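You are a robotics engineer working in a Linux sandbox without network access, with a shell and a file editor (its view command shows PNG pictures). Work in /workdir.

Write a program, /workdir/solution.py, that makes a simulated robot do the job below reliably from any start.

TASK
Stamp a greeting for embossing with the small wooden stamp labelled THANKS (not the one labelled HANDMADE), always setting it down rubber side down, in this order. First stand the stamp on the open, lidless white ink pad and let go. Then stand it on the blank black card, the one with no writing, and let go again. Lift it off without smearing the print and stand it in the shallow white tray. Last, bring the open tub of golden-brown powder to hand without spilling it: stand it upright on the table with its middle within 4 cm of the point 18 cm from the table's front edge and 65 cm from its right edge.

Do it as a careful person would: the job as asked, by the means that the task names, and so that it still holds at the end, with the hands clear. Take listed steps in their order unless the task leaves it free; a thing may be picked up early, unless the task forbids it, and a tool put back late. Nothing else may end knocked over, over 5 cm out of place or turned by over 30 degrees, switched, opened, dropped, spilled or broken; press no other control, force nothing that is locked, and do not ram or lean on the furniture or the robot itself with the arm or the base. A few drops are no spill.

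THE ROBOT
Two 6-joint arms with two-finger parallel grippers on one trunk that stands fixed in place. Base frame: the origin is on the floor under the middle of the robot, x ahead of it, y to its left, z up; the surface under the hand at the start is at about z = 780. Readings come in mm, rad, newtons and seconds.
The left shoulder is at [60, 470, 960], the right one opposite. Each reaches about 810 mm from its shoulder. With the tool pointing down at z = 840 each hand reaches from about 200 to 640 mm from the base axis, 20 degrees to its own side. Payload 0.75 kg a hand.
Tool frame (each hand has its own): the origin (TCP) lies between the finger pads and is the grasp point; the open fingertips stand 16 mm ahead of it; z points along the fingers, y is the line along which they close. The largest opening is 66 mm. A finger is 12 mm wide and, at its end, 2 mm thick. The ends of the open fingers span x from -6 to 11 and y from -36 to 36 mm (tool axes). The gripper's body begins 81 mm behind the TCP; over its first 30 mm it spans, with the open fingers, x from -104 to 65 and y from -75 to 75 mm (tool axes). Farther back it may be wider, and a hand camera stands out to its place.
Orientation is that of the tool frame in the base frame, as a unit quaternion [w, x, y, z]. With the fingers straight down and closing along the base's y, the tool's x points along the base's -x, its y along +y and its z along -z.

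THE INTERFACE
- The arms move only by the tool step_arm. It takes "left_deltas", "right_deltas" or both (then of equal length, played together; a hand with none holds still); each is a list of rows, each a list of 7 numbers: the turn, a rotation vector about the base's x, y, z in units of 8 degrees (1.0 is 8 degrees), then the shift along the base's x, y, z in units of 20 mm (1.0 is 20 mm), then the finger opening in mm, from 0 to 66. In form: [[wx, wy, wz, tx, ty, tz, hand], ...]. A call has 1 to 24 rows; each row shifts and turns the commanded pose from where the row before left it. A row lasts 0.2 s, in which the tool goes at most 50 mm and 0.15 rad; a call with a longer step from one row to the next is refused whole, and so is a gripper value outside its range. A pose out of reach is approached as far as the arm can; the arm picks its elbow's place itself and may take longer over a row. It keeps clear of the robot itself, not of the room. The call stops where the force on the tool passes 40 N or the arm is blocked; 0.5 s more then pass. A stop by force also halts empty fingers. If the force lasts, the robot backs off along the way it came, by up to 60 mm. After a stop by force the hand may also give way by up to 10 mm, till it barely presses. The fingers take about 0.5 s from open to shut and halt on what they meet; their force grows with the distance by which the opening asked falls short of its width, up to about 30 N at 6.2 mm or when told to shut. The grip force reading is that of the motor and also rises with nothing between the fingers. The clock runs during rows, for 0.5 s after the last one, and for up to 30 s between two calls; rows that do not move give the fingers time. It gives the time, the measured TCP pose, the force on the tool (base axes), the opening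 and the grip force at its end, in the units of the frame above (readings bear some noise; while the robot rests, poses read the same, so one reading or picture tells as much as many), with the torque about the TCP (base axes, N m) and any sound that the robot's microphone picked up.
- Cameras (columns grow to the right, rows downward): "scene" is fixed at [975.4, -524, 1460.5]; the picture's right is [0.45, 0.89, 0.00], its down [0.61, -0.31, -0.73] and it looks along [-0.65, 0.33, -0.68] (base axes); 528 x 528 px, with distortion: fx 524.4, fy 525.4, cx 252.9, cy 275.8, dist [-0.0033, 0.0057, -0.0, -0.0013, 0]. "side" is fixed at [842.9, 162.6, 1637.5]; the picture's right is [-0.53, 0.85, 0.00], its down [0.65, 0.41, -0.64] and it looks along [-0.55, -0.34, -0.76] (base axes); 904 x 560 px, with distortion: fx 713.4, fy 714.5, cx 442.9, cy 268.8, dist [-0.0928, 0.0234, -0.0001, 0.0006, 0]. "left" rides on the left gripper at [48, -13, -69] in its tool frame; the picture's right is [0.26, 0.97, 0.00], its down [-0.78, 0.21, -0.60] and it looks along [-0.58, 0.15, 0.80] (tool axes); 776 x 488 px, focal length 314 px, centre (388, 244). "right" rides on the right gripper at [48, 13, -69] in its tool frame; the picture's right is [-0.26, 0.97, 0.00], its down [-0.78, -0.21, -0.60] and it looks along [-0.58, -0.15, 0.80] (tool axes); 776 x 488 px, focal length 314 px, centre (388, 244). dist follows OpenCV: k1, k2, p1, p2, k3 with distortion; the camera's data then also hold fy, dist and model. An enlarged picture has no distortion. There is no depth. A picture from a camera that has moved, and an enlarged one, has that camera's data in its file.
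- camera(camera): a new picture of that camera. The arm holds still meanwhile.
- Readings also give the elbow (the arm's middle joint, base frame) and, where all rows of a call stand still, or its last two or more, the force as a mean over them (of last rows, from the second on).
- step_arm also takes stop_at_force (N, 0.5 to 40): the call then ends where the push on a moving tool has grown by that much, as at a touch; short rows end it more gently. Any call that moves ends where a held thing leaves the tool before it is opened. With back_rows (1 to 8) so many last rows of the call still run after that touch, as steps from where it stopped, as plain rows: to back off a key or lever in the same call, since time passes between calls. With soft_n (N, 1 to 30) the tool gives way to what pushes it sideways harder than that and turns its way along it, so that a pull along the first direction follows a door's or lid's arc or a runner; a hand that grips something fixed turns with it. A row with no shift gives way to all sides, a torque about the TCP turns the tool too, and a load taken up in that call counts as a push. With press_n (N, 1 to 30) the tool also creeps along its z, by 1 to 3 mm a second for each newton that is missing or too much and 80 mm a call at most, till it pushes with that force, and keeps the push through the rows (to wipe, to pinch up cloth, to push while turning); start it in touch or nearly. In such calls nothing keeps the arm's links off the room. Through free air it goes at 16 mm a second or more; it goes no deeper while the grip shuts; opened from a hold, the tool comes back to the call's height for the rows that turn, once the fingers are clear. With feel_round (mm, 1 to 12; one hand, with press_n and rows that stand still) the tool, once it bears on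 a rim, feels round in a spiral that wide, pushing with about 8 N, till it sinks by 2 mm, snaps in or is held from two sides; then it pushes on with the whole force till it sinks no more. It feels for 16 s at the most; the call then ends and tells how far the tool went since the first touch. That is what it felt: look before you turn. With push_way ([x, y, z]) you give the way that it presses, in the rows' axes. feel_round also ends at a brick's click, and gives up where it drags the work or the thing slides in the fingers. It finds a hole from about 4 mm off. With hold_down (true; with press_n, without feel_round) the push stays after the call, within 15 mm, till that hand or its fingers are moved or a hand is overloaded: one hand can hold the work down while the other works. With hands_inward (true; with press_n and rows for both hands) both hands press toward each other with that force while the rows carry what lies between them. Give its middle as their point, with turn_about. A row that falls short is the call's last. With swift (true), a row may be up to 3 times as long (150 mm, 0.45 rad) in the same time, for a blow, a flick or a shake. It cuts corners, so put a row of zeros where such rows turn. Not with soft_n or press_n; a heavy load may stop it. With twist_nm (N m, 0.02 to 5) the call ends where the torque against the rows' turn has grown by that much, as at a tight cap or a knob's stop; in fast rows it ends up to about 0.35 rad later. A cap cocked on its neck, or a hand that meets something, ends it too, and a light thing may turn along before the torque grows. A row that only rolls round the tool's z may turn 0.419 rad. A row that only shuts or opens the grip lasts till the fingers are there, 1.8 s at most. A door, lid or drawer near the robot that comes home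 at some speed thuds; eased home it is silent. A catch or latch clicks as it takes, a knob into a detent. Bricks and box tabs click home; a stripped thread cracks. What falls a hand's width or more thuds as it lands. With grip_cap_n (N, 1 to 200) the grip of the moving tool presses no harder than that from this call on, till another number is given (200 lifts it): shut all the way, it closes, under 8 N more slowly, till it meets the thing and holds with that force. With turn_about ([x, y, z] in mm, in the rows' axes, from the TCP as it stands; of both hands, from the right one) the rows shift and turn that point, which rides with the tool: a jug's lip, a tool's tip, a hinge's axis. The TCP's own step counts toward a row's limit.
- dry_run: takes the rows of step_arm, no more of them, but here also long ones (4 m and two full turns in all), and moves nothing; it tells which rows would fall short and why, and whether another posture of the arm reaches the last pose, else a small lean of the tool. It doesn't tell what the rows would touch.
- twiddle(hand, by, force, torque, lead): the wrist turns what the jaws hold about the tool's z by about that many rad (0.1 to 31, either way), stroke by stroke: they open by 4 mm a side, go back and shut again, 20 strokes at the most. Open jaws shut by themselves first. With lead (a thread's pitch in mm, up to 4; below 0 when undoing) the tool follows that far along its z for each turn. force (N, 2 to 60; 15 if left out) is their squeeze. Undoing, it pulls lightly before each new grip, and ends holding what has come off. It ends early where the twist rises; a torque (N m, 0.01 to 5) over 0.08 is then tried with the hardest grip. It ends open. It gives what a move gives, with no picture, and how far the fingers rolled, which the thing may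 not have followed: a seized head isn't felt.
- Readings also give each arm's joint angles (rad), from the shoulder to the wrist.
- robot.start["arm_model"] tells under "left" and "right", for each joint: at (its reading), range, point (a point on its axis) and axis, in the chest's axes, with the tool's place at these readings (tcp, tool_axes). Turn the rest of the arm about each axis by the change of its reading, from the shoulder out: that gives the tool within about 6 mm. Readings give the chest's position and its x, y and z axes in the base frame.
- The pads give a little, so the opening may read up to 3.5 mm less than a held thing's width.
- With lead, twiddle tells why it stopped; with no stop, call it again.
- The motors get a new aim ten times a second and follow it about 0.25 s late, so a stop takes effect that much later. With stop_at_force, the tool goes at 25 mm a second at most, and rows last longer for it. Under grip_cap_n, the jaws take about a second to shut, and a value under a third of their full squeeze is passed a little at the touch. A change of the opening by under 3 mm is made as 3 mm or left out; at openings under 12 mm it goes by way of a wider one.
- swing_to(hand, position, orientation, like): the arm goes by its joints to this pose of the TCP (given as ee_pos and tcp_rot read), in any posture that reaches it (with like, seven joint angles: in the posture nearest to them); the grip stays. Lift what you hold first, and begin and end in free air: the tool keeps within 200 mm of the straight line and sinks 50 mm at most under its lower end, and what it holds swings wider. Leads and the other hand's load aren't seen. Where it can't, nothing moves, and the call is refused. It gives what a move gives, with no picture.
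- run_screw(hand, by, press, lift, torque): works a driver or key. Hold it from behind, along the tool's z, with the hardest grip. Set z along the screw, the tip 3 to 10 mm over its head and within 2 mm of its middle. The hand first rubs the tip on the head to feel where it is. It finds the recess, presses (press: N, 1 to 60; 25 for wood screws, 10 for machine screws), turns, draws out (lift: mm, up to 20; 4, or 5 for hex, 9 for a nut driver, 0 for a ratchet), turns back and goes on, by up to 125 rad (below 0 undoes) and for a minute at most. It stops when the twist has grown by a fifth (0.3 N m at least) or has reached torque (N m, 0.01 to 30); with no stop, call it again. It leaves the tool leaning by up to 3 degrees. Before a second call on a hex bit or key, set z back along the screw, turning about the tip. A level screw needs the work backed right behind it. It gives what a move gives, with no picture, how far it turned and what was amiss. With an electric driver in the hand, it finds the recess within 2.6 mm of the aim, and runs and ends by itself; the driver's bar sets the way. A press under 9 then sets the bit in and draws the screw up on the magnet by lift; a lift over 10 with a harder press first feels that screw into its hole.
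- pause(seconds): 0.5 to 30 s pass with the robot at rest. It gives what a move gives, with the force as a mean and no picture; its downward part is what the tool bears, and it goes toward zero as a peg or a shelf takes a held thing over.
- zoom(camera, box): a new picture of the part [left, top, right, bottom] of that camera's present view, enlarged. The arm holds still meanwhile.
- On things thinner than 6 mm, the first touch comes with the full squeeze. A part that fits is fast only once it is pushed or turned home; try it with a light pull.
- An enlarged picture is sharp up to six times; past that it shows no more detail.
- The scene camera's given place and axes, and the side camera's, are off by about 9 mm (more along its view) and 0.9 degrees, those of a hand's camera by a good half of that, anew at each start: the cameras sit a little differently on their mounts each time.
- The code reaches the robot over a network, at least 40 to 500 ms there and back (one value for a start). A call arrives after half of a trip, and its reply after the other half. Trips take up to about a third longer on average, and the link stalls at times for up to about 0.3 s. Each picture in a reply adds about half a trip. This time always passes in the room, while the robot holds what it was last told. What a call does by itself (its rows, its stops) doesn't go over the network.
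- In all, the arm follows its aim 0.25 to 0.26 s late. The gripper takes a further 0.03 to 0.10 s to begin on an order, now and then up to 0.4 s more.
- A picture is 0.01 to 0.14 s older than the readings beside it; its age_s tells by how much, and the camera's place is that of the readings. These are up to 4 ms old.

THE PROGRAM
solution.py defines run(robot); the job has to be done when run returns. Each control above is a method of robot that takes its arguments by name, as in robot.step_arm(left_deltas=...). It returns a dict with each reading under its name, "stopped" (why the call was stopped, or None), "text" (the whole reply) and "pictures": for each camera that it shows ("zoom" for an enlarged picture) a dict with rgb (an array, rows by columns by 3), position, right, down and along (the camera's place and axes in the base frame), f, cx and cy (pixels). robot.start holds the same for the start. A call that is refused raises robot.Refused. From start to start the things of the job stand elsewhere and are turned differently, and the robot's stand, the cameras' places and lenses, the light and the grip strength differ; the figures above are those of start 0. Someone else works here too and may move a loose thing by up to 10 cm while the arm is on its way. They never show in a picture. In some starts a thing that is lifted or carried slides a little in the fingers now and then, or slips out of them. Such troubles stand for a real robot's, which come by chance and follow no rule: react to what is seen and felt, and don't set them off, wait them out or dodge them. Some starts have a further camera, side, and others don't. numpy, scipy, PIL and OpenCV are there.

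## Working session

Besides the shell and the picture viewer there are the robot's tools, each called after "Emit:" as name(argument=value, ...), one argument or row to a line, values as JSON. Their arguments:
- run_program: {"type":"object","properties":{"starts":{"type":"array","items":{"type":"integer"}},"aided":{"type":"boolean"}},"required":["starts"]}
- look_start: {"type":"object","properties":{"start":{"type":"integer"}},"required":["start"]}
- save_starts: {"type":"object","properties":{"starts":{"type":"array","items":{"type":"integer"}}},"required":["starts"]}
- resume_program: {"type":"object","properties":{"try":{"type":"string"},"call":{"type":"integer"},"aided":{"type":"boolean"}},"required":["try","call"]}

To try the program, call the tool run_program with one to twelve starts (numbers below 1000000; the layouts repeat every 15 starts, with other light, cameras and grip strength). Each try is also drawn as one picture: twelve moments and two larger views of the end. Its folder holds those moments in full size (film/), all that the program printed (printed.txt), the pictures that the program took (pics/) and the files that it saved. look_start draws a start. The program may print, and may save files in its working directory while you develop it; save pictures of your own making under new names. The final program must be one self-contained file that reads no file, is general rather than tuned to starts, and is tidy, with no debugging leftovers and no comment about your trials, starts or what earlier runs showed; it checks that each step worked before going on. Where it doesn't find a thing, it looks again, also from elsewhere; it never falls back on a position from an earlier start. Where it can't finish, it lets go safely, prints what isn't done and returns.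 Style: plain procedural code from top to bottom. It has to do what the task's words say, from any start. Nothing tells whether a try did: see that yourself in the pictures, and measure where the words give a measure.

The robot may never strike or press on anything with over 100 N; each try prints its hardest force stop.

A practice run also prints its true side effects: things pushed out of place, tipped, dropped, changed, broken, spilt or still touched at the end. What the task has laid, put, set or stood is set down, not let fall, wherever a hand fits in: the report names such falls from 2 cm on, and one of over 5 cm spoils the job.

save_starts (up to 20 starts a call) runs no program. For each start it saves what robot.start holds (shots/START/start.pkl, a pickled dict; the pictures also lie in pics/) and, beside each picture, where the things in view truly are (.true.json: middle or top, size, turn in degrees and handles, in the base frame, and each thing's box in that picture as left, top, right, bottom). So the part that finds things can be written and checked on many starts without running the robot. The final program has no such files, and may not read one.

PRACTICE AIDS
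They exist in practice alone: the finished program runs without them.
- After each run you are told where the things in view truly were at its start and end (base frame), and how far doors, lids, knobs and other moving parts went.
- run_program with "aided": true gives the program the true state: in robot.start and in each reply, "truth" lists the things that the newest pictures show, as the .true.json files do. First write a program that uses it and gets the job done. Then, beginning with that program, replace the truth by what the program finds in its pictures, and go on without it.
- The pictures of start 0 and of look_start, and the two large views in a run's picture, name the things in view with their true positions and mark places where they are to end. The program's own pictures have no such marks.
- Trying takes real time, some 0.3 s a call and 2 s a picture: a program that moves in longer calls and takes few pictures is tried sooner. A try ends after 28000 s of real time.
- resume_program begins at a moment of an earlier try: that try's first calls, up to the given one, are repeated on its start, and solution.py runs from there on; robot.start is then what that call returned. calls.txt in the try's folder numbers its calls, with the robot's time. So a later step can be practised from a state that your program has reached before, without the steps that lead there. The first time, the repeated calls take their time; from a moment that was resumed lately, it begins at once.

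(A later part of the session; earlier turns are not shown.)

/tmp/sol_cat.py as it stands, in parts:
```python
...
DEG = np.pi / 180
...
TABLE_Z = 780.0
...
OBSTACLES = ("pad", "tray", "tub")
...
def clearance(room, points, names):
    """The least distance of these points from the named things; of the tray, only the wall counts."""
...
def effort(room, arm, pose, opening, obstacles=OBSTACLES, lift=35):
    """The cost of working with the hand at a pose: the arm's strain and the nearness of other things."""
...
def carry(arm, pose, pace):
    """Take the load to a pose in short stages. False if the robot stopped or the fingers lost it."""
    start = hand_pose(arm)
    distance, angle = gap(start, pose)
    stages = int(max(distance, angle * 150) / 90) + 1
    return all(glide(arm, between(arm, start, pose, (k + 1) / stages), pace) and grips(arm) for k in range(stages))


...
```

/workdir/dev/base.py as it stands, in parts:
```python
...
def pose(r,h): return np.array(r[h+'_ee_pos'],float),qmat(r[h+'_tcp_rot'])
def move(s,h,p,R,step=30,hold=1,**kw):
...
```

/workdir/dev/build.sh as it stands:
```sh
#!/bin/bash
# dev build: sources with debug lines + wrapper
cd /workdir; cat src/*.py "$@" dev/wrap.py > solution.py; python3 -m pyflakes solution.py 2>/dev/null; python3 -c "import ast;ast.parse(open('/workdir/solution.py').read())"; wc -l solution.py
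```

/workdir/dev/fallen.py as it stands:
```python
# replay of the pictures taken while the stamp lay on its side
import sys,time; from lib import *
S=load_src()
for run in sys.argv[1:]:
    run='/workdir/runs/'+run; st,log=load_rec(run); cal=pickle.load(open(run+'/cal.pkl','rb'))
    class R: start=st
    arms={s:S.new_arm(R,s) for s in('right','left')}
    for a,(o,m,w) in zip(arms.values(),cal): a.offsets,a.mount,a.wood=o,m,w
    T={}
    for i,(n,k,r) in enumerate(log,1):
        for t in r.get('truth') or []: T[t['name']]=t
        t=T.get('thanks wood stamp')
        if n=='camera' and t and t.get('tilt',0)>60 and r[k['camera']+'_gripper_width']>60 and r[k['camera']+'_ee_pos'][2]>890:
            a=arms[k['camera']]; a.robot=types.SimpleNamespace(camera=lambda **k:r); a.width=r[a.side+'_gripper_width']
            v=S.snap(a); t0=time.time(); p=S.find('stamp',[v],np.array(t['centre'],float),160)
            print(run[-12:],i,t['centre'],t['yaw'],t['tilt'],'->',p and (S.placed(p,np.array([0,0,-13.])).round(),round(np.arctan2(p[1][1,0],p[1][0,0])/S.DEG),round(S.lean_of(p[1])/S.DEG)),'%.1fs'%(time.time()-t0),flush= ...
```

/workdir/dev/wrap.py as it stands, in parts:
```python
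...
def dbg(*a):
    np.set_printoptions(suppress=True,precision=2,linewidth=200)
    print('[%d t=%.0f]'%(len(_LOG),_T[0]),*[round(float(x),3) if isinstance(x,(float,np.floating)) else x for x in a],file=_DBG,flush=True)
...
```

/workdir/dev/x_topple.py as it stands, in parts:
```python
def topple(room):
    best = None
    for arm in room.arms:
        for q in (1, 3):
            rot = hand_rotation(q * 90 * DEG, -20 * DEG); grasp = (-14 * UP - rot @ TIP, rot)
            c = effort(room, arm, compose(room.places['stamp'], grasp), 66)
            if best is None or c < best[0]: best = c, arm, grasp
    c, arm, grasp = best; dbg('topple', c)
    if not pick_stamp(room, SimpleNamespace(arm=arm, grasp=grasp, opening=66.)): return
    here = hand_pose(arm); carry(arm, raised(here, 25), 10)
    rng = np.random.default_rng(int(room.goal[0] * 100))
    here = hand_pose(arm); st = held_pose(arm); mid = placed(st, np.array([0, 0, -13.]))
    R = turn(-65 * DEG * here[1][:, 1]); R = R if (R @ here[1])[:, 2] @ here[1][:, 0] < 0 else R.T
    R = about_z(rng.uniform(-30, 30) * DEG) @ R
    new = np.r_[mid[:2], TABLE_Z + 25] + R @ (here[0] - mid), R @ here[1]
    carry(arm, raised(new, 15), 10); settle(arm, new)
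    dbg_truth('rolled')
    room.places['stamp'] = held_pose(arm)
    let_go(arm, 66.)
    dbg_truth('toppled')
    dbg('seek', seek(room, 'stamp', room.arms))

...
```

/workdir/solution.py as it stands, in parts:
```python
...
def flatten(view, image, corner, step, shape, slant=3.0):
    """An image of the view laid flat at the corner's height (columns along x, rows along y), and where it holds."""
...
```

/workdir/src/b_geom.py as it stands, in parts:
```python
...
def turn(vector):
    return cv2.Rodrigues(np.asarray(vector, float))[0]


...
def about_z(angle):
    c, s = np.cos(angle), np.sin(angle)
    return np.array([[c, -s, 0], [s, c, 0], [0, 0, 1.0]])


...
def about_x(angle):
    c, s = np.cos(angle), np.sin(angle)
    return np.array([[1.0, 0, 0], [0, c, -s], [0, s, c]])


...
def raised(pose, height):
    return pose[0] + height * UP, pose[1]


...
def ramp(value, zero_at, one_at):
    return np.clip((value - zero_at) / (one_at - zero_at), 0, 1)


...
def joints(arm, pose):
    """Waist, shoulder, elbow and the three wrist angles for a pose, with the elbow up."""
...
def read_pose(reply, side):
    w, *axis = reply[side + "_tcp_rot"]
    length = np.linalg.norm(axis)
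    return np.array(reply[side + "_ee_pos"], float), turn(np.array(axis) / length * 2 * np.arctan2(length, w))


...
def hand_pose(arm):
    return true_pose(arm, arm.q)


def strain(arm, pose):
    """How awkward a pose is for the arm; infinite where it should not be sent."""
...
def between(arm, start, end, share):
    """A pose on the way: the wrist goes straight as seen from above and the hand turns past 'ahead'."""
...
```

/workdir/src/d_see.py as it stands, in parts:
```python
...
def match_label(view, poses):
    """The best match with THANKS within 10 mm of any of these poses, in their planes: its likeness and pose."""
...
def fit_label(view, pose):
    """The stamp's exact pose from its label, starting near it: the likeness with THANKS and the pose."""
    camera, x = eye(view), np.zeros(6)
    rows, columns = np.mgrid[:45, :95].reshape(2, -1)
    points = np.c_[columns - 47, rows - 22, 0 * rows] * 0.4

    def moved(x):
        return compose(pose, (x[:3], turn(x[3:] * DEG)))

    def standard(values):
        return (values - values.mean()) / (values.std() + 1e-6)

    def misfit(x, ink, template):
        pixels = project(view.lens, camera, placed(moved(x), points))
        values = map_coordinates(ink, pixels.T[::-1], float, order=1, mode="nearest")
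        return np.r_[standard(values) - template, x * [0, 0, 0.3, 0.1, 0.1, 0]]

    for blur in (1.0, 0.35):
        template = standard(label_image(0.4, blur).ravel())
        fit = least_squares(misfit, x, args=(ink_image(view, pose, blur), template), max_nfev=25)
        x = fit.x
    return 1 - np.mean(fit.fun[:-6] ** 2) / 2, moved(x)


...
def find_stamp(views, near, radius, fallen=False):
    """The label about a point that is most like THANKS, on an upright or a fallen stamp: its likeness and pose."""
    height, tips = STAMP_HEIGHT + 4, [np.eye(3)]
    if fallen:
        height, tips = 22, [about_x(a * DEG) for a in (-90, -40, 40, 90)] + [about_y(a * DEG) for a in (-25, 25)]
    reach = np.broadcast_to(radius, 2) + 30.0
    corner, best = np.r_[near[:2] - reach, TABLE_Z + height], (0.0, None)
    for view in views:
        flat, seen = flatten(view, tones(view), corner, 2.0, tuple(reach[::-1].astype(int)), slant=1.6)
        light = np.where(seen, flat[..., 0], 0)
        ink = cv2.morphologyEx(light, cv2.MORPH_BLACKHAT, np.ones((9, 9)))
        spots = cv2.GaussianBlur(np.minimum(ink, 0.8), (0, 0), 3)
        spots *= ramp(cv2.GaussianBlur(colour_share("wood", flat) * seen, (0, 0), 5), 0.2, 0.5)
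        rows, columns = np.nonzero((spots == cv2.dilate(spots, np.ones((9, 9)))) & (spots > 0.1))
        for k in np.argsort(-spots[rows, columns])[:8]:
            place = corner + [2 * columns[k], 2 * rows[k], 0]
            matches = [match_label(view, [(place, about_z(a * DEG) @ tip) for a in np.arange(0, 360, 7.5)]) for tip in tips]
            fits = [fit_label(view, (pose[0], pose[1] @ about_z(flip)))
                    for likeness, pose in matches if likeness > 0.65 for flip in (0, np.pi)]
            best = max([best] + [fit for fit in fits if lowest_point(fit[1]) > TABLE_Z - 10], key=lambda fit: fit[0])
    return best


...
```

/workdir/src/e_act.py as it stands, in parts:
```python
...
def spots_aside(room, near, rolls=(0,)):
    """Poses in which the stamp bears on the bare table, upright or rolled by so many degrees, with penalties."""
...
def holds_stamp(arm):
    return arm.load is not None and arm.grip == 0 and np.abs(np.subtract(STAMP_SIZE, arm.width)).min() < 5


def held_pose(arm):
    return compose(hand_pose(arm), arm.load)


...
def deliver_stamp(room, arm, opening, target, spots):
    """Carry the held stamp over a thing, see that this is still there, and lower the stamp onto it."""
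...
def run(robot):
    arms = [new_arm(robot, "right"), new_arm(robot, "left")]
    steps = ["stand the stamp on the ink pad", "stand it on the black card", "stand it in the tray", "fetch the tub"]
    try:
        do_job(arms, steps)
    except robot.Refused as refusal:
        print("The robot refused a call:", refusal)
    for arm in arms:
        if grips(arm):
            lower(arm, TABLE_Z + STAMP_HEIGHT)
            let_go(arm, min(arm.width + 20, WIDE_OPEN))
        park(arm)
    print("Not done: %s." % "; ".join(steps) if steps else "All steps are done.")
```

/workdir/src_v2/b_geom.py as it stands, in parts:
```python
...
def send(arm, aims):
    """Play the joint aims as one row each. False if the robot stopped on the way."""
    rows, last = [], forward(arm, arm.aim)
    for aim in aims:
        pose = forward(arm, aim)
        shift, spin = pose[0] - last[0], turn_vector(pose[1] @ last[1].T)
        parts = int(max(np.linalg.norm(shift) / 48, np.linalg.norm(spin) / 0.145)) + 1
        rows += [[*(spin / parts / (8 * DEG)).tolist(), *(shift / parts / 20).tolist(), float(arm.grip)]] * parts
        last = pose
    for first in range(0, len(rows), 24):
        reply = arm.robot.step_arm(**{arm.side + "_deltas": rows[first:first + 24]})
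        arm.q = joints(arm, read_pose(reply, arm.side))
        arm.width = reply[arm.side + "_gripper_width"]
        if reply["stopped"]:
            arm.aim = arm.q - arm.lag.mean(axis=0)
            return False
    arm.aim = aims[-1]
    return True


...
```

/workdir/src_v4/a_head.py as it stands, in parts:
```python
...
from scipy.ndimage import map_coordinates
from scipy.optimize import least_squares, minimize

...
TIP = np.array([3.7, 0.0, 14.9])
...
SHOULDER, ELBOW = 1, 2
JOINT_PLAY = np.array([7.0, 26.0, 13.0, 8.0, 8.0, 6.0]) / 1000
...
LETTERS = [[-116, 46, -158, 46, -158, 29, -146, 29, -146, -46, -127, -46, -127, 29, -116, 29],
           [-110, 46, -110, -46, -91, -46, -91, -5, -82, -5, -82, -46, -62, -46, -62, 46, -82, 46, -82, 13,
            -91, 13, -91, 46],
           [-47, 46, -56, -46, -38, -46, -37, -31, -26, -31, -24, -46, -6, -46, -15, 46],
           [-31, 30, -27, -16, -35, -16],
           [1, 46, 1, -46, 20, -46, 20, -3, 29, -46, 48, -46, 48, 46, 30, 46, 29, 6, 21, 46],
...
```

```bash
cd /workdir/dev; python3 - <<'E'
s=open('fallen.py').read()
s=s.replace("    T={}\n","    T={}; L=dict(st)\n").replace("        t=T.get(","        L.update(r)\n        t=T.get(").replace("r[k['camera']+","L[k['camera']+").replace("r[a.side+","L[a.side+")
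open('fallen.py','w').write(s)
E
timeout 570 python3 fallen.py 025_start12 025_start5 025_start9 023_start8
```

```text
/025_start12 89 [387.0, -239.0, 794.0] -56.0 90 -> None 3.9s
/025_start12 101 [387.0, -239.0, 794.0] -56.0 90 -> None 13.6s
/025_start12 103 [387.0, -239.0, 794.0] -56.0 90 -> None 10.1s
/025_start12 105 [387.0, -239.0, 794.0] -56.0 90 -> None 5.8s
/025_start12 107 [387.0, -239.0, 794.0] -56.0 90 -> (array([ 383., -237.,  792.]), -56, 90) 5.8s
/025_start12 109 [387.0, -239.0, 794.0] -56.0 90 -> None 0.3s
/025_start12 129 [388.0, -247.0, 794.0] -56.0 90 -> None 15.8s
/025_start12 131 [388.0, -247.0, 794.0] -56.0 90 -> (array([ 384., -246.,  791.]), -57, 90) 10.8s
/025_start12 133 [388.0, -247.0, 794.0] -56.0 90 -> None 3.5s
/025_start12 174 [413.0, -254.0, 794.0] -119.0 90 -> None 5.8s
/025_start12 176 [413.0, -254.0, 794.0] -119.0 90 -> (array([ 408., -252.,  795.]), -119, 91) 7.5s
/025_start12 178 [413.0, -254.0, 794.0] -119.0 90 -> None 2.5s
/025_start12 190 [413.0, -254.0, 794.0] -119.0 90 -> None 8.9s
/025_start12 192 [413.0, -254.0, 794.0] -119.0 90 -> (array([ 409., -252.,  793.]), -119, 90) 11.9s
/025_start12 194 [413.0, -254.0, 794.0] -119.0 90 -> (array([ 409., -253.,  793.]), -120, 91) 6.3s
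/025_start12 206 [413.0, -254.0, 794.0] -119.0 90 -> None 7.6s
/025_start12 208 [413.0, -254.0, 794.0] -119.0 90 -> (array([ 408., -252.,  794.]), -119, 91) 11.2s
/025_start12 210 [413.0, -254.0, 794.0] -119.0 90 -> None 4.1s
/025_start12 222 [413.0, -254.0, 794.0] -119.0 90 -> None 12.0s
/025_start12 224 [413.0, -254.0, 794.0] -119.0 90 -> (array([ 409., -252.,  792.]), -119, 90) 11.4s
/025_start12 226 [413.0, -254.0, 794.0] -119.0 90 -> (array([ 409., -253.,  793.]), -119, 91) 3.3s
/025_start12 284 [449.0, -168.0, 794.0] -104.0 90 -> None 7.3s
/025_start12 286 [449.0, -168.0, 794.0] -104.0 90 -> None 10.6s
/025_start12 288 [449.0, -168.0, 794.0] -104.0 90 -> None 4.8s
/025_start12 290 [449.0, -168.0, 794.0] -104.0 90 -> None 6.4s
/025_start12 292 [449.0, -168.0, 794.0] -104.0 90 -> None 8.4s
/025_start12 294 [449.0, -168.0, 794.0] -104.0 90 -> None 8.1s
/025_start12 296 [449.0, -168.0, 794.0] -104.0 90 -> None 4.2s
/025_start12 298 [449.0, -168.0, 794.0] -104.0 90 -> None 3.1s
/025_start12 300 [449.0, -168.0, 794.0] -104.0 90 -> None 1.1s
/025_start12 302 [449.0, -168.0, 794.0] -104.0 90 -> (array([ 444., -164.,  791.]), -104, 90) 3.3s
/025_start12 304 [449.0, -168.0, 794.0] -104.0 90 -> None 2.9s
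/025_start12 323 [449.0, -158.0, 805.0] 154.0 90 -> None 1.5s
/025_start12 325 [449.0, -158.0, 805.0] 154.0 90 -> None 8.2s
/025_start12 327 [449.0, -158.0, 805.0] 154.0 90 -> None 2.9s
/025_start12 329 [449.0, -158.0, 805.0] 154.0 90 -> None 3.6s
/025_start12 331 [449.0, -158.0, 805.0] 154.0 90 -> None 7.9s
/025_start12 333 [449.0, -158.0, 805.0] 154.0 90 -> None 2.9s
/025_start12 335 [449.0, -158.0, 805.0] 154.0 90 -> None 5.1s
/025_start12 337 [449.0, -158.0, 805.0] 154.0 90 -> None 1.5s
/025_start12 339 [449.0, -158.0, 805.0] 154.0 90 -> None 1.5s
/025_start12 341 [449.0, -158.0, 805.0] 154.0 90 -> None 0.0s
/025_start12 344 [449.0, -158.0, 805.0] 154.0 90 -> None 0.0s
/025_start12 346 [449.0, -158.0, 805.0] 154.0 90 -> None 0.0s
/025_start12 348 [449.0, -158.0, 805.0] 154.0 90 -> None 0.0s
/025_start12 350 [449.0, -158.0, 805.0] 154.0 90 -> None 0.0s
/025_start12 352 [449.0, -158.0, 805.0] 154.0 90 -> None 4.4s
/025_start12 354 [449.0, -158.0, 805.0] 154.0 90 -> None 0.7s
/025_start12 356 [449.0, -158.0, 805.0] 154.0 90 -> None 7.7s
/025_start12 358 [449.0, -158.0, 805.0] 154.0 90 -> None 7.6s
/025_start12 360 [449.0, -158.0, 805.0] 154.0 90 -> None 9.0s
/025_start12 362 [449.0, -158.0, 805.0] 154.0 90 -> None 4.7s
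/025_start12 364 [449.0, -158.0, 805.0] 154.0 90 -> None 3.3s
/025_start12 366 [449.0, -158.0, 805.0] 154.0 90 -> None 2.7s
/025_start12 370 [449.0, -158.0, 805.0] 154.0 90 -> None 0.1s
/025_start12 372 [449.0, -158.0, 805.0] 154.0 90 -> None 1.4s
/025_start12 374 [449.0, -158.0, 805.0] 154.0 90 -> None 2.0s
/025_start12 376 [449.0, -158.0, 805.0] 154.0 90 -> None 16.0s
/025_start12 378 [449.0, -158.0, 805.0] 154.0 90 -> None 2.1s
/025_start12 382 [449.0, -158.0, 805.0] 154.0 90 -> None 0.5s
s/025_start5 70 [490.0, -247.0, 794.0] -15.0 90 -> None 9.6s
s/025_start5 72 [490.0, -247.0, 794.0] -15.0 90 -> None 13.0s
s/025_start5 74 [490.0, -247.0, 794.0] -15.0 90 -> (array([ 489., -248.,  794.]), -15, 90) 5.4s
s/025_start9 76 [514.0, -159.0, 794.0] -136.0 90 -> None 5.7s
s/025_start9 78 [514.0, -159.0, 794.0] -136.0 90 -> (array([ 512., -157.,  794.]), -135, 90) 7.1s
s/023_start8 74 [369.0, -295.0, 794.0] -35.0 90 -> None 7.7s
s/023_start8 76 [369.0, -295.0, 794.0] -35.0 90 -> None 13.1s
s/023_start8 78 [369.0, -295.0, 794.0] -35.0 90 -> None 9.7s
s/023_start8 80 [369.0, -295.0, 794.0] -35.0 90 -> (array([ 373., -294.,  793.]), -35, 91) 7.3s
s/023_start8 94 [417.0, -326.0, 794.0] -40.0 90 -> None 10.1s
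s/023_start8 96 [417.0, -326.0, 794.0] -40.0 90 -> None 14.9s
s/023_start8 98 [417.0, -326.0, 794.0] -40.0 90 -> None 7.8s
s/023_start8 100 [417.0, -326.0, 794.0] -40.0 90 -> (array([ 421., -326.,  794.]), -41, 91) 8.6s
s/023_start8 102 [417.0, -326.0, 794.0] -40.0 90 -> None 5.2s
```

```bash
cd /workdir; python3 - <<'E'
s=open('dev/x_topple.py').read()
a=s.index("    R = turn(-65"); b=s.index("    carry(arm, raised(new, 15)")
s=s[:a]+'''    R0 = turn(-65 * DEG * here[1][:, 1]); R0 = R0 if (R0 @ here[1])[:, 2] @ here[1][:, 0] < 0 else R0.T
    for k in range(3000):
        R = about_z(rng.uniform(-50, 50) * DEG) @ R0
        pl = room.bare_places[rng.integers(len(room.bare_places))]
        new = np.r_[pl[:2], TABLE_Z + 25] + R @ (here[0] - mid), R @ here[1]
        if np.linalg.norm((pl - mid)[:2]) < 60 + k / 10 and clearance(room, pl[None], [*OBSTACLES, 'card']) > 45 and all(strain(arm, between(arm, here, raised(new, 15), f)) < np.inf for f in np.linspace(0, 1, 20)) and effort(room, arm, new, 66) < 5: break
    dbg('harness', k)
'''+s[b:]
open('dev/x_topple.py','w').write(s)
E
dev/build.sh dev/x_topple.py
```

```text
1449 solution.py
```

Emit:
run_program(
  starts=[12,0,7,13],
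  aided=true,
)

```text
start 12: the program ran to its end; ended at 270 s after 143 calls; force stops 0; side effects: none; picture: runs/026_start12/film.png
truly, at the start (base frame, mm): thanks wood stamp middle [396.0, -235.0, 793.0], turned -78.0 degrees; clear ink pad middle [282.0, -78.0, 787.0], turned -172.0 degrees; blank black card middle [400.0, -20.0, 780.0], its own corners [[365.0, 19.0, 780.0], [369.0, -63.0, 780.0], [435.0, -59.0, 780.0], [431.0, 23.0, 780.0]], 100% lying open; powder catch tray middle [413.0, 159.0, 791.0], turned 139.0 degrees; champagne powder tub middle [600.0, -200.0, 807.0], turned -16.0 degrees; table front strip top [375.0, -150.0, 780.0], turned -90.0 degrees; left clip middle [551.0, -186.0, 822.0], turned to 62.0 degrees (shut 0.0, open 95.0); powder spoon middle [550.0, -535.0, 787.0], turned 82.0 degrees; right clip middle [650.0, -215.0, 816.0], turned to 96.0 degrees (shut 0.0, open 95.0); thank you stamp middle [600.0, 119.0, 788.0], turned -90.0 degrees; dandelion seed stamp middle [618.0, 56.0, 788.0], turned -90.0 degrees; love stamp middle [618.0, 127.0, 788.0], turned -90.0 degrees; big dandelion stamp middle [629.0, 69.0, 788.0], turned -90.0 degrees; second dandelion stamp middle [630.0, 88.0, 788.0], turned -90.0 degrees; heat tool switch middle [625.0, -654.0, 835.0], slid to 0.0 (shut 0.0, open 8.0)
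truly, at the end (base frame, mm): thanks wood stamp middle [280.0, -79.0, 808.0], turned -171.0 degrees; clear ink pad middle [282.0, -78.0, 787.0], turned -172.0 degrees; blank black card middle [400.0, -20.0, 780.0], its own corners [[365.0, 19.0, 780.0], [369.0, -63.0, 780.0], [435.0, -59.0, 780.0], [431.0, 23.0, 780.0]], 100% lying open; powder catch tray middle [413.0, 159.0, 791.0], turned 139.0 degrees; champagne powder tub middle [600.0, -200.0, 807.0], turned -16.0 degrees; table front strip top [375.0, -150.0, 780.0], turned -90.0 degrees; powder spoon middle [550.0, -535.0, 787.0], turned 82.0 degrees; blank cream card middle [565.0, 350.0, 780.0], its own corners [[535.0, 397.0, 780.0], [529.0, 307.0, 780.0], [595.0, 303.0, 780.0], [601.0, 392.0, 780.0]], 100% lying open; heat tool switch middle [625.0, -654.0, 835.0], slid to 0.0 (shut 0.0, open 8.0); fine brush middle [535.0, -710.0, 785.0], turned -88.0 degrees; heat tool middle [625.0, -651.0, 805.0], turned -82.0 degrees; coral ink lid middle [670.0, 350.0, 793.0], turned -94.0 degrees; left clip middle [551.0, -186.0, 822.0], turned to 62.0 degrees (shut 0.0, open 95.0); coral ink pad middle [670.0, 350.0, 787.0], turned -94.0 degrees
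truly, parts that move: left clip turns from 0 (shut) to 95 (open) degrees: 62 at the start, 62 to 62 on the way, 62 at the end; right clip turns from 0 (shut) to 95 (open) degrees: 96 at the start, 96 to 96 on the way, 96 at the end; heat tool switch slides from 0 (shut) to 8 (open) mm: 0 at the start, 0 to 0 on the way, 0 at the end
Not done: stand the stamp on the ink pad; stand it on the black card; stand it in the tray; fetch the tub.

start 0: the program ran to its end; ended at 267 s after 161 calls; force stops 0; side effects: none; picture: runs/026_start0/film.png
truly, at the start (base frame, mm): thanks wood stamp middle [398.0, -374.0, 793.0], turned -87.0 degrees; clear ink pad middle [306.0, -257.0, 787.0], turned -61.0 degrees; blank black card middle [400.0, -120.0, 780.0], its own corners [[365.0, -81.0, 780.0], [369.0, -163.0, 780.0], [435.0, -159.0, 780.0], [431.0, -77.0, 780.0]], 100% lying open; powder catch tray middle [332.0, 49.0, 791.0], turned -5.0 degrees; champagne powder tub middle [648.0, -350.0, 807.0], turned -72.0 degrees; table front strip top [375.0, -250.0, 780.0], turned -90.0 degrees; thank you stamp middle [600.0, 19.0, 788.0], turned -90.0 degrees; left clip middle [632.0, -302.0, 822.0], turned to 62.0 degrees (shut 0.0, open 95.0); right clip middle [665.0, -400.0, 816.0], turned to 96.0 degrees (shut 0.0, open 95.0); love stamp middle [618.0, 27.0, 788.0], turned -90.0 degrees; dandelion seed stamp middle [618.0, -44.0, 788.0], turned -90.0 degrees; powder spoon middle [550.0, -635.0, 787.0], turned 82.0 degrees; big dandelion stamp middle [629.0, -31.0, 788.0], turned -90.0 degrees; second dandelion stamp middle [630.0, -12.0, 788.0], turned -90.0 degrees; clear stamp sheet middle [658.0, 17.0, 786.0], turned -66.0 degrees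; blank cream card middle [565.0, 250.0, 780.0], its own corners [[535.0, 297.0, 780.0], [529.0, 207.0, 780.0], [595.0, 203.0, 780.0], [601.0, 292.0, 780.0]], 100% lying open
truly, at the end (base frame, mm): thanks wood stamp middle [305.0, -259.0, 808.0], turned 118.0 degrees; clear ink pad middle [306.0, -257.0, 787.0], turned -61.0 degrees; blank black card middle [400.0, -120.0, 780.0], its own corners [[365.0, -81.0, 780.0], [369.0, -163.0, 780.0], [435.0, -159.0, 780.0], [431.0, -77.0, 780.0]], 100% lying open; powder catch tray middle [332.0, 49.0, 791.0], turned -5.0 degrees; champagne powder tub middle [648.0, -350.0, 807.0], turned -72.0 degrees; table front strip top [375.0, -250.0, 780.0], turned -90.0 degrees; kraft gift tag middle [560.0, 365.0, 780.0], its own corners [[535.0, 391.0, 780.0], [540.0, 321.0, 780.0], [586.0, 325.0, 780.0], [581.0, 394.0, 780.0]], 100% lying open; powder spoon middle [550.0, -635.0, 787.0], turned 82.0 degrees; blank cream card middle [565.0, 250.0, 780.0], its own corners [[535.0, 297.0, 780.0], [529.0, 207.0, 780.0], [595.0, 203.0, 780.0], [601.0, 292.0, 780.0]], 100% lying open; right clip middle [665.0, -400.0, 816.0], turned to 96.0 degrees (shut 0.0, open 95.0); left clip middle [632.0, -302.0, 822.0], turned to 62.0 degrees (shut 0.0, open 95.0); heat tool switch middle [625.0, -754.0, 835.0], slid to 0.0 (shut 0.0, open 8.0)
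truly, parts that move: left clip turns from 0 (shut) to 95 (open) degrees: 62 at the start, 62 to 62 on the way, 62 at the end; right clip turns from 0 (shut) to 95 (open) degrees: 96 at the start, 96 to 96 on the way, 96 at the end; heat tool switch slides from 0 (shut) to 8 (open) mm: 0 at the start, 0 to 0 on the way, 0 at the end
Not done: stand the stamp on the ink pad; stand it on the black card; stand it in the tray; fetch the tub.

start 7: the program ran to its end; ended at 425 s after 230 calls; force stops 0; side effects: none; picture: runs/026_start7/film.png
truly, at the start (base frame, mm): thanks wood stamp middle [487.0, -324.0, 793.0], turned -13.0 degrees; clear ink pad middle [294.0, -235.0, 787.0], turned 24.0 degrees; blank black card middle [400.0, -120.0, 780.0], its own corners [[365.0, -81.0, 780.0], [369.0, -163.0, 780.0], [435.0, -159.0, 780.0], [431.0, -77.0, 780.0]], 100% lying open; powder catch tray middle [451.0, 66.0, 791.0], turned 73.0 degrees; champagne powder tub middle [623.0, -339.0, 807.0], turned 111.0 degrees; table front strip top [375.0, -250.0, 780.0], turned -90.0 degrees; thank you stamp middle [600.0, 19.0, 788.0], turned -90.0 degrees; love stamp middle [618.0, 27.0, 788.0], turned -90.0 degrees; dandelion seed stamp middle [618.0, -44.0, 788.0], turned -90.0 degrees; big dandelion stamp middle [629.0, -31.0, 788.0], turned -90.0 degrees; hello stamp middle [639.0, 41.0, 788.0], turned -90.0 degrees; second dandelion stamp middle [630.0, -12.0, 788.0], turned -90.0 degrees; clear stamp sheet middle [658.0, 17.0, 786.0], turned -66.0 degrees; blank cream card middle [565.0, 250.0, 780.0], its own corners [[535.0, 297.0, 780.0], [529.0, 207.0, 780.0], [595.0, 203.0, 780.0], [601.0, 293.0, 780.0]], 100% lying open; wish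 stamp middle [676.0, 51.0, 788.0], turned -90.0 degrees; puffball stamp middle [683.0, -18.0, 788.0], turned -90.0 degrees
truly, at the end (base frame, mm): thanks wood stamp middle [290.0, -235.0, 808.0], turned 23.0 degrees; clear ink pad middle [294.0, -235.0, 787.0], turned 24.0 degrees; blank black card middle [400.0, -120.0, 780.0], its own corners [[365.0, -81.0, 780.0], [369.0, -163.0, 780.0], [435.0, -159.0, 780.0], [431.0, -77.0, 780.0]], 100% lying open; powder catch tray middle [451.0, 66.0, 791.0], turned 73.0 degrees; champagne powder tub middle [623.0, -339.0, 807.0], turned 111.0 degrees; table front strip top [375.0, -250.0, 780.0], turned -90.0 degrees; kraft gift tag middle [560.0, 365.0, 780.0], its own corners [[535.0, 391.0, 780.0], [540.0, 321.0, 780.0], [586.0, 325.0, 780.0], [581.0, 395.0, 780.0]], 100% lying open; powder spoon middle [550.0, -635.0, 787.0], turned 82.0 degrees; left clip middle [641.0, -386.0, 822.0], turned to 62.0 degrees (shut 0.0, open 95.0); blank cream card middle [565.0, 250.0, 780.0], its own corners [[535.0, 297.0, 780.0], [529.0, 207.0, 780.0], [595.0, 203.0, 780.0], [601.0, 293.0, 780.0]], 100% lying open; right clip middle [604.0, -290.0, 816.0], turned to 96.0 degrees (shut 0.0, open 95.0); heat tool switch middle [626.0, -754.0, 835.0], slid to 0.0 (shut 0.0, open 8.0)
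truly, parts that move: right clip turns from 0 (shut) to 95 (open) degrees: 96 at the start, 96 to 96 on the way, 96 at the end; left clip turns from 0 (shut) to 95 (open) degrees: 62 at the start, 62 to 62 on the way, 62 at the end; heat tool switch slides from 0 (shut) to 8 (open) mm: 0 at the start, 0 to 0 on the way, 0 at the end
Not done: stand the stamp on the ink pad; stand it on the black card; stand it in the tray; fetch the tub.

start 13: the program ran to its end; ended at 316 s after 152 calls; force stops 0; side effects: none; picture: runs/026_start13/film.png
truly, at the start (base frame, mm): thanks wood stamp middle [458.0, -269.0, 793.0], turned -23.0 degrees; clear ink pad middle [323.0, -223.0, 787.0], turned 38.0 degrees; blank black card middle [400.0, -120.0, 780.0], its own corners [[365.0, -81.0, 780.0], [369.0, -163.0, 780.0], [435.0, -159.0, 780.0], [431.0, -77.0, 780.0]], 100% lying open; powder catch tray middle [334.0, 138.0, 791.0], turned 20.0 degrees; champagne powder tub middle [645.0, -367.0, 807.0], turned 80.0 degrees; table front strip top [375.0, -250.0, 780.0], turned -90.0 degrees; thank you stamp middle [600.0, 19.0, 788.0], turned -90.0 degrees; love stamp middle [618.0, 27.0, 788.0], turned -90.0 degrees; big dandelion stamp middle [629.0, -31.0, 788.0], turned -90.0 degrees; left clip middle [636.0, -417.0, 822.0], turned to 62.0 degrees (shut 0.0, open 95.0); second dandelion stamp middle [630.0, -12.0, 788.0], turned -90.0 degrees; clear stamp sheet middle [658.0, 17.0, 786.0], turned -66.0 degrees; powder spoon middle [550.0, -635.0, 787.0], turned 82.0 degrees; right clip middle [654.0, -315.0, 816.0], turned to 96.0 degrees (shut 0.0, open 95.0); blank cream card middle [565.0, 250.0, 780.0], its own corners [[535.0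, 297.0, 780.0], [529.0, 207.0, 780.0], [595.0, 203.0, 780.0], [601.0, 292.0, 780.0]], 100% lying open; wish stamp middle [676.0, 51.0, 788.0], turned -90.0 degrees
truly, at the end (base frame, mm): thanks wood stamp middle [324.0, -220.0, 808.0], turned 38.0 degrees; clear ink pad middle [323.0, -223.0, 787.0], turned 38.0 degrees; blank black card middle [400.0, -120.0, 780.0], its own corners [[365.0, -81.0, 780.0], [369.0, -163.0, 780.0], [435.0, -159.0, 780.0], [431.0, -77.0, 780.0]], 100% lying open; powder catch tray middle [334.0, 138.0, 791.0], turned 20.0 degrees; champagne powder tub middle [645.0, -367.0, 807.0], turned 80.0 degrees; table front strip top [375.0, -250.0, 780.0], turned -90.0 degrees; white gift tag middle [560.0, 475.0, 780.0], its own corners [[540.0, 505.0, 780.0], [534.0, 435.0, 780.0], [579.0, 431.0, 780.0], [585.0, 501.0, 780.0]], 100% lying open; kraft gift tag middle [560.0, 365.0, 780.0], its own corners [[535.0, 391.0, 780.0], [540.0, 321.0, 780.0], [586.0, 325.0, 780.0], [581.0, 394.0, 780.0]], 100% lying open; powder spoon middle [550.0, -635.0, 787.0], turned 82.0 degrees; left clip middle [636.0, -417.0, 822.0], turned to 62.0 degrees (shut 0.0, open 95.0); blank cream card middle [565.0, 250.0, 780.0], its own corners [[535.0, 297.0, 780.0], [529.0, 207.0, 780.0], [595.0, 203.0, 780.0], [601.0, 292.0, 780.0]], 100% lying open; handmade wood stamp middle [660.0, 450.0, 793.0], turned -98.0 degrees; right clip middle [654.0, -315.0, 816.0], turned to 96.0 degrees (shut 0.0, open 95.0)
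truly, parts that move: left clip turns from 0 (shut) to 95 (open) degrees: 62 at the start, 62 to 62 on the way, 62 at the end; right clip turns from 0 (shut) to 95 (open) degrees: 96 at the start, 96 to 96 on the way, 96 at the end; heat tool switch slides from 0 (shut) to 8 (open) mm: 0 at the start, 0 to 0 on the way, 0 at the end
Not done: stand the stamp on the ink pad; stand it on the black card; stand it in the tray; fetch the tub.
```

```bash
cd /workdir; cp -r src src_v5; python3 - <<'E'
p='src/e_act.py'; s=open(p).read()
s=s.replace('''    except robot.Refused as refusal:
        print("The robot refused a call:", refusal)
''','''    except Exception as error:
        print("The job was broken off:", repr(error))
''')
open(p,'w').write(s)
E
cat > dev/final.py <<'E'
# final build: no debug lines, no wrapper
import glob,ast,re
parts=[''.join(l for l in open(f) if not l.rstrip().endswith('#D')).strip('\n') for f in sorted(glob.glob('/workdir/src/*.py'))]
s='\n\n\n'.join(parts)+'\n'
open('/workdir/solution.py','w').write(s)
t=ast.parse(s)
loads={n.id for n in ast.walk(t) if isinstance(n,ast.Name) and isinstance(n.ctx,ast.Load)}
top={n.name for n in t.body if isinstance(n,ast.FunctionDef)}|{x.id for n in t.body if isinstance(n,ast.Assign) for x in ast.walk(n) if isinstance(x,ast.Name) and isinstance(x.ctx,ast.Store)}|{(a.asname or a.name) for n in t.body if isinstance(n,(ast.Import,ast.ImportFrom)) for a in n.names}
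print('unused top-level:',top-loads)
import builtins
for f in t.body:
    if isinstance(f,ast.FunctionDef):
        st={n.id for n in ast.walk(f) if isinstance(n,ast.Name) and isinstance(n.ctx,ast.Store)}|{n.arg for n in ast.walk(f) if isinstance(n,ast.arg)}|{n.name for n in ast.walk(f) if isinstance(n,(ast.FunctionDef,ast.ExceptHandler)) and n is not f}
        ld={n.id for n in ast.walk(f) if isinstance(n,ast.Name) and isinstance(n.ctx,ast.Load)}
        if st-ld-{'_'}: print('unused in',f.name,st-ld-{'_'})
        if ld-st-top-set(dir(builtins)): print('UNDEFINED in',f.name,ld-st-top-set(dir(builtins)))
print(len(s.split('\n')),'lines; longest',max(map(len,s.split('\n'))),'; over 120:',sum(len(l)>120 for l in s.split('\n')),'; dbg' ,len(re.findall('dbg|#D|truth',s)))
E
python3 dev/final.py; awk 'length>120{print FILENAME": "FNR": "$0}' src/*.py | grep -v '#D$'; head -30 runs/026_start13/calls.txt | cut -c1-200
```

```text
unused top-level: {'run', 'minimize'}
1350 lines; longest 132 ; over 120: 13 ; dbg 0
src/a_head.py: 52: SEARCH_SHIFTS = [(0, 0), (-80, 0), (80, 0), (0, -110), (0, 110), (-90, -110), (-90, 110), (100, -110), (100, 110), (170, 0)]
src/b_geom.py: 133:                           width=start[side + "_gripper_width"], shoulder_reading=start[side + "_joint angles"][SHOULDER],
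src/b_geom.py: 166:         arm.q, arm.shoulder_reading = joints(arm, read_pose(reply, arm.side)), reply[arm.side + "_joint angles"][SHOULDER]
src/d_see.py: 58:         parts = [cv2.matchTemplate(layer[window], stencil, cv2.TM_CCORR) for layer, stencil in zip(layers, stencils(angle))]
src/d_see.py: 108:     cv2.fillPoly(fine, [np.reshape(letter, (-1, 2)).astype(np.int32) * 2 + [379, 179] for letter in LETTERS], 255, shift=1)
src/d_see.py: 183:             matches = [match_label(view, [(place, about_z(a * DEG) @ tip) for a in np.arange(0, 360, 7.5)]) for tip in tips]
src/d_see.py: 203:         flat, seen = flatten(view, light, np.r_[pose[0][:2] - (half + span) * step, z], step, (2 * (half + span) + 1,) * 2)
src/d_see.py: 221:     guesses = [(pose[0] - drop * UP, pose[1] @ about_z(angle * DEG)) for drop in (0, 3, 6, 10, 14) for angle in range(-21, 22, 7)]
src/e_act.py: 10:         cost, pose, arm = min(options, key=lambda option: option[0] + np.linalg.norm(hand_pose(option[2])[0] - near) / 300)
src/e_act.py: 65:             grasps.append((penalty + (tilt / 25) ** 2 + 3 * (not 0 <= tilt < 35), (tip - rotation @ TIP, rotation), opening))
src/e_act.py: 127:                 spots += [(penalty, (place + height * UP, about_z(angle) @ about_x(roll))) for angle in np.arange(0, 360, 30) * DEG]
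src/e_act.py: 198:                 places.append((np.hypot(dx, dy) / 8 + 0.5 * abs(angle) + 4 * ramp(free, 18, 3) + max(3 - free, 0), place))
src/e_act.py: 387:         if not (holds_stamp(arm) and deliver_stamp(room, arm, move.opening, "table", spots_aside(room, held_pose(arm)[0]))):
1 4.1 s step_arm
2 5.1 s step_arm
3 7.3 s step_arm
4 7.5 s camera
5 10.2 s step_arm
6 10.5 s camera
7 13.0 s step_arm
8 13.3 s camera
9 16.2 s step_arm
10 16.4 s camera
11 21.0 s step_arm
12 21.2 s camera
13 23.9 s step_arm
14 24.2 s camera
15 26.7 s step_arm
16 27.0 s camera
17 29.5 s step_arm
18 29.8 s camera
19 31.9 s step_arm
20 32.2 s camera
21 35.9 s step_arm
22 36.1 s camera
23 38.4 s step_arm
24 38.7 s camera
25 42.4 s step_arm
26 42.7 s camera
27 46.0 s step_arm
28 46.9 s step_arm
29 49.1 s step_arm
30 49.4 s camera
```

```bash
cd /workdir; python3 - <<'E'
def rep(p,*pairs):
    s=open(p).read()
    for a,b in pairs:
        assert s.count(a)==1,(p,a)
        s=s.replace(a,b)
    open(p,'w').write(s)
rep('src/a_head.py',('least_squares, minimize','least_squares'),
 ('(0, 110), (-90, -110), (-90, 110), (100, -110)','(0, 110),\n                 (-90, -110), (-90, 110), (100, -110)'))
rep('src/b_geom.py',
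 ('''width=start[side + "_gripper_width"], shoulder_reading=start[side + "_joint angles"][SHOULDER],
                          lag=np.array([-JOINT_PLAY, JOINT_PLAY]) / 2)''','''width=start[side + "_gripper_width"], lag=np.array([-JOINT_PLAY, JOINT_PLAY]) / 2,
                          shoulder_reading=start[side + "_joint angles"][SHOULDER])'''),
 ('''        arm.q, arm.shoulder_reading = joints(arm, read_pose(reply, arm.side)), reply[arm.side + "_joint angles"][SHOULDER]
''','''        arm.q = joints(arm, read_pose(reply, arm.side))
        arm.shoulder_reading = reply[arm.side + "_joint angles"][SHOULDER]
'''))
rep('src/d_see.py',
 ('cv2.TM_CCORR) for layer, stencil in','cv2.TM_CCORR)\n                 for layer, stencil in'),
 ('''    cv2.fillPoly(fine, [np.reshape(letter, (-1, 2)).astype(np.int32) * 2 + [379, 179] for letter in LETTERS], 255, shift=1)
''','''    outlines = [np.reshape(letter, (-1, 2)).astype(np.int32) * 2 + [379, 179] for letter in LETTERS]
    cv2.fillPoly(fine, outlines, 255, shift=1)
'''),
 ('''            matches = [match_label(view, [(place, about_z(a * DEG) @ tip) for a in np.arange(0, 360, 7.5)]) for tip in tips]
''','''            matches = [match_label(view, [(place, heading @ tip) for heading in headings]) for tip in tips]
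'''),
 ('''    reach = np.broadcast_to(radius, 2) + 30.0
''','''    headings = [about_z(angle) for angle in np.arange(0, 360, 7.5) * DEG]
    reach = np.broadcast_to(radius, 2) + 30.0
'''),
 ('''        flat, seen = flatten(view, light, np.r_[pose[0][:2] - (half + span) * step, z], step, (2 * (half + span) + 1,) * 2)
''','''        corner = np.r_[pose[0][:2] - (half + span) * step, z]
        flat, seen = flatten(view, light, corner, step, (2 * (half + span) + 1,) * 2)
'''),
 ('about_z(angle * DEG)) for drop in','about_z(angle * DEG))\n               for drop in'))
rep('src/e_act.py',
 ('''        cost, pose, arm = min(options, key=lambda option: option[0] + np.linalg.norm(hand_pose(option[2])[0] - near) / 300)
''','''        cost, pose, arm = min(options, key=lambda way: way[0] + np.linalg.norm(hand_pose(way[2])[0] - near) / 300)
'''),
 ('''            grasps.append((penalty + (tilt / 25) ** 2 + 3 * (not 0 <= tilt < 35), (tip - rotation @ TIP, rotation), opening))
''','''            cost = penalty + (tilt / 25) ** 2 + 3 * (not 0 <= tilt < 35)
            grasps.append((cost, (tip - rotation @ TIP, rotation), opening))
'''),
 ('about_x(roll))) for angle in','about_x(roll)))\n                          for angle in'),
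 ('''                places.append((np.hypot(dx, dy) / 8 + 0.5 * abs(angle) + 4 * ramp(free, 18, 3) + max(3 - free, 0), place))
''','''                crowding = 4 * ramp(free, 18, 3) + max(3 - free, 0)
                places.append((np.hypot(dx, dy) / 8 + 0.5 * abs(angle) + crowding, place))
'''),
 ('''        if not (holds_stamp(arm) and deliver_stamp(room, arm, move.opening, "table", spots_aside(room, held_pose(arm)[0]))):
''','''        aside = spots_aside(room, hand_pose(arm)[0])
        if not (holds_stamp(arm) and deliver_stamp(room, arm, move.opening, "table", aside)):
'''))
E
python3 dev/final.py; grep -n '#' solution.py | cut -c1-150; cp solution.py final_v1.py; python3 -c "import solution"; rm -rf __pycache__
```

```text
unused top-level: {'run'}
1361 lines; longest 120 ; over 120: 0 ; dbg 0
23:# The gripper: its full opening and that for the tub's wall, and the middle of the fingers' end edge in tool axes.
26:# Outline edges of a finger (end, back, front); y counts outward from half the opening.
33:# Outer corners of the hand's camera and body.
37:# The arms: dead travel of each joint's friction, its least step, and how far the wrist may be sent.
43:# Viewpoints of the survey: x, y, z, heading and outward tilt (degrees).
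51:# Where to aim the camera about a thing's last place, one after the other.
54:# The planning cost of a place from which the stamp cannot be taken on.
57:# The things. Each has its own axes: x along its length, z up, the origin in the middle of its top.
60:# For each thing: outline, height of its top and of the face to stand the stamp on, and the size of that face.
67:# How they look from above: a height, and zones (colour, least share of it, outline, hole) that must all fit.
75:# The outlines of the letters T, H, A (with its hole), N, K and S on the label, as x, y in tenths of a mm.
88:# ---------------------------------------------------------------- geometry
166:# ---------------------------------------------------------------- the arms
390:# ---------------------------------------------------------------- pictures and calibration
599:# ---------------------------------------------------------------- finding things
846:# ---------------------------------------------------------------- looking and planning
1012:        # Taken high up, a stamp that is a little off the fingers' middle rocks rather than drags the card.
1061:# ---------------------------------------------------------------- handling
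1245:        # A stamp that slipped onto the pad or into the tray is set down anew; on the card it has made its print.
1316:# ---------------------------------------------------------------- the job
```

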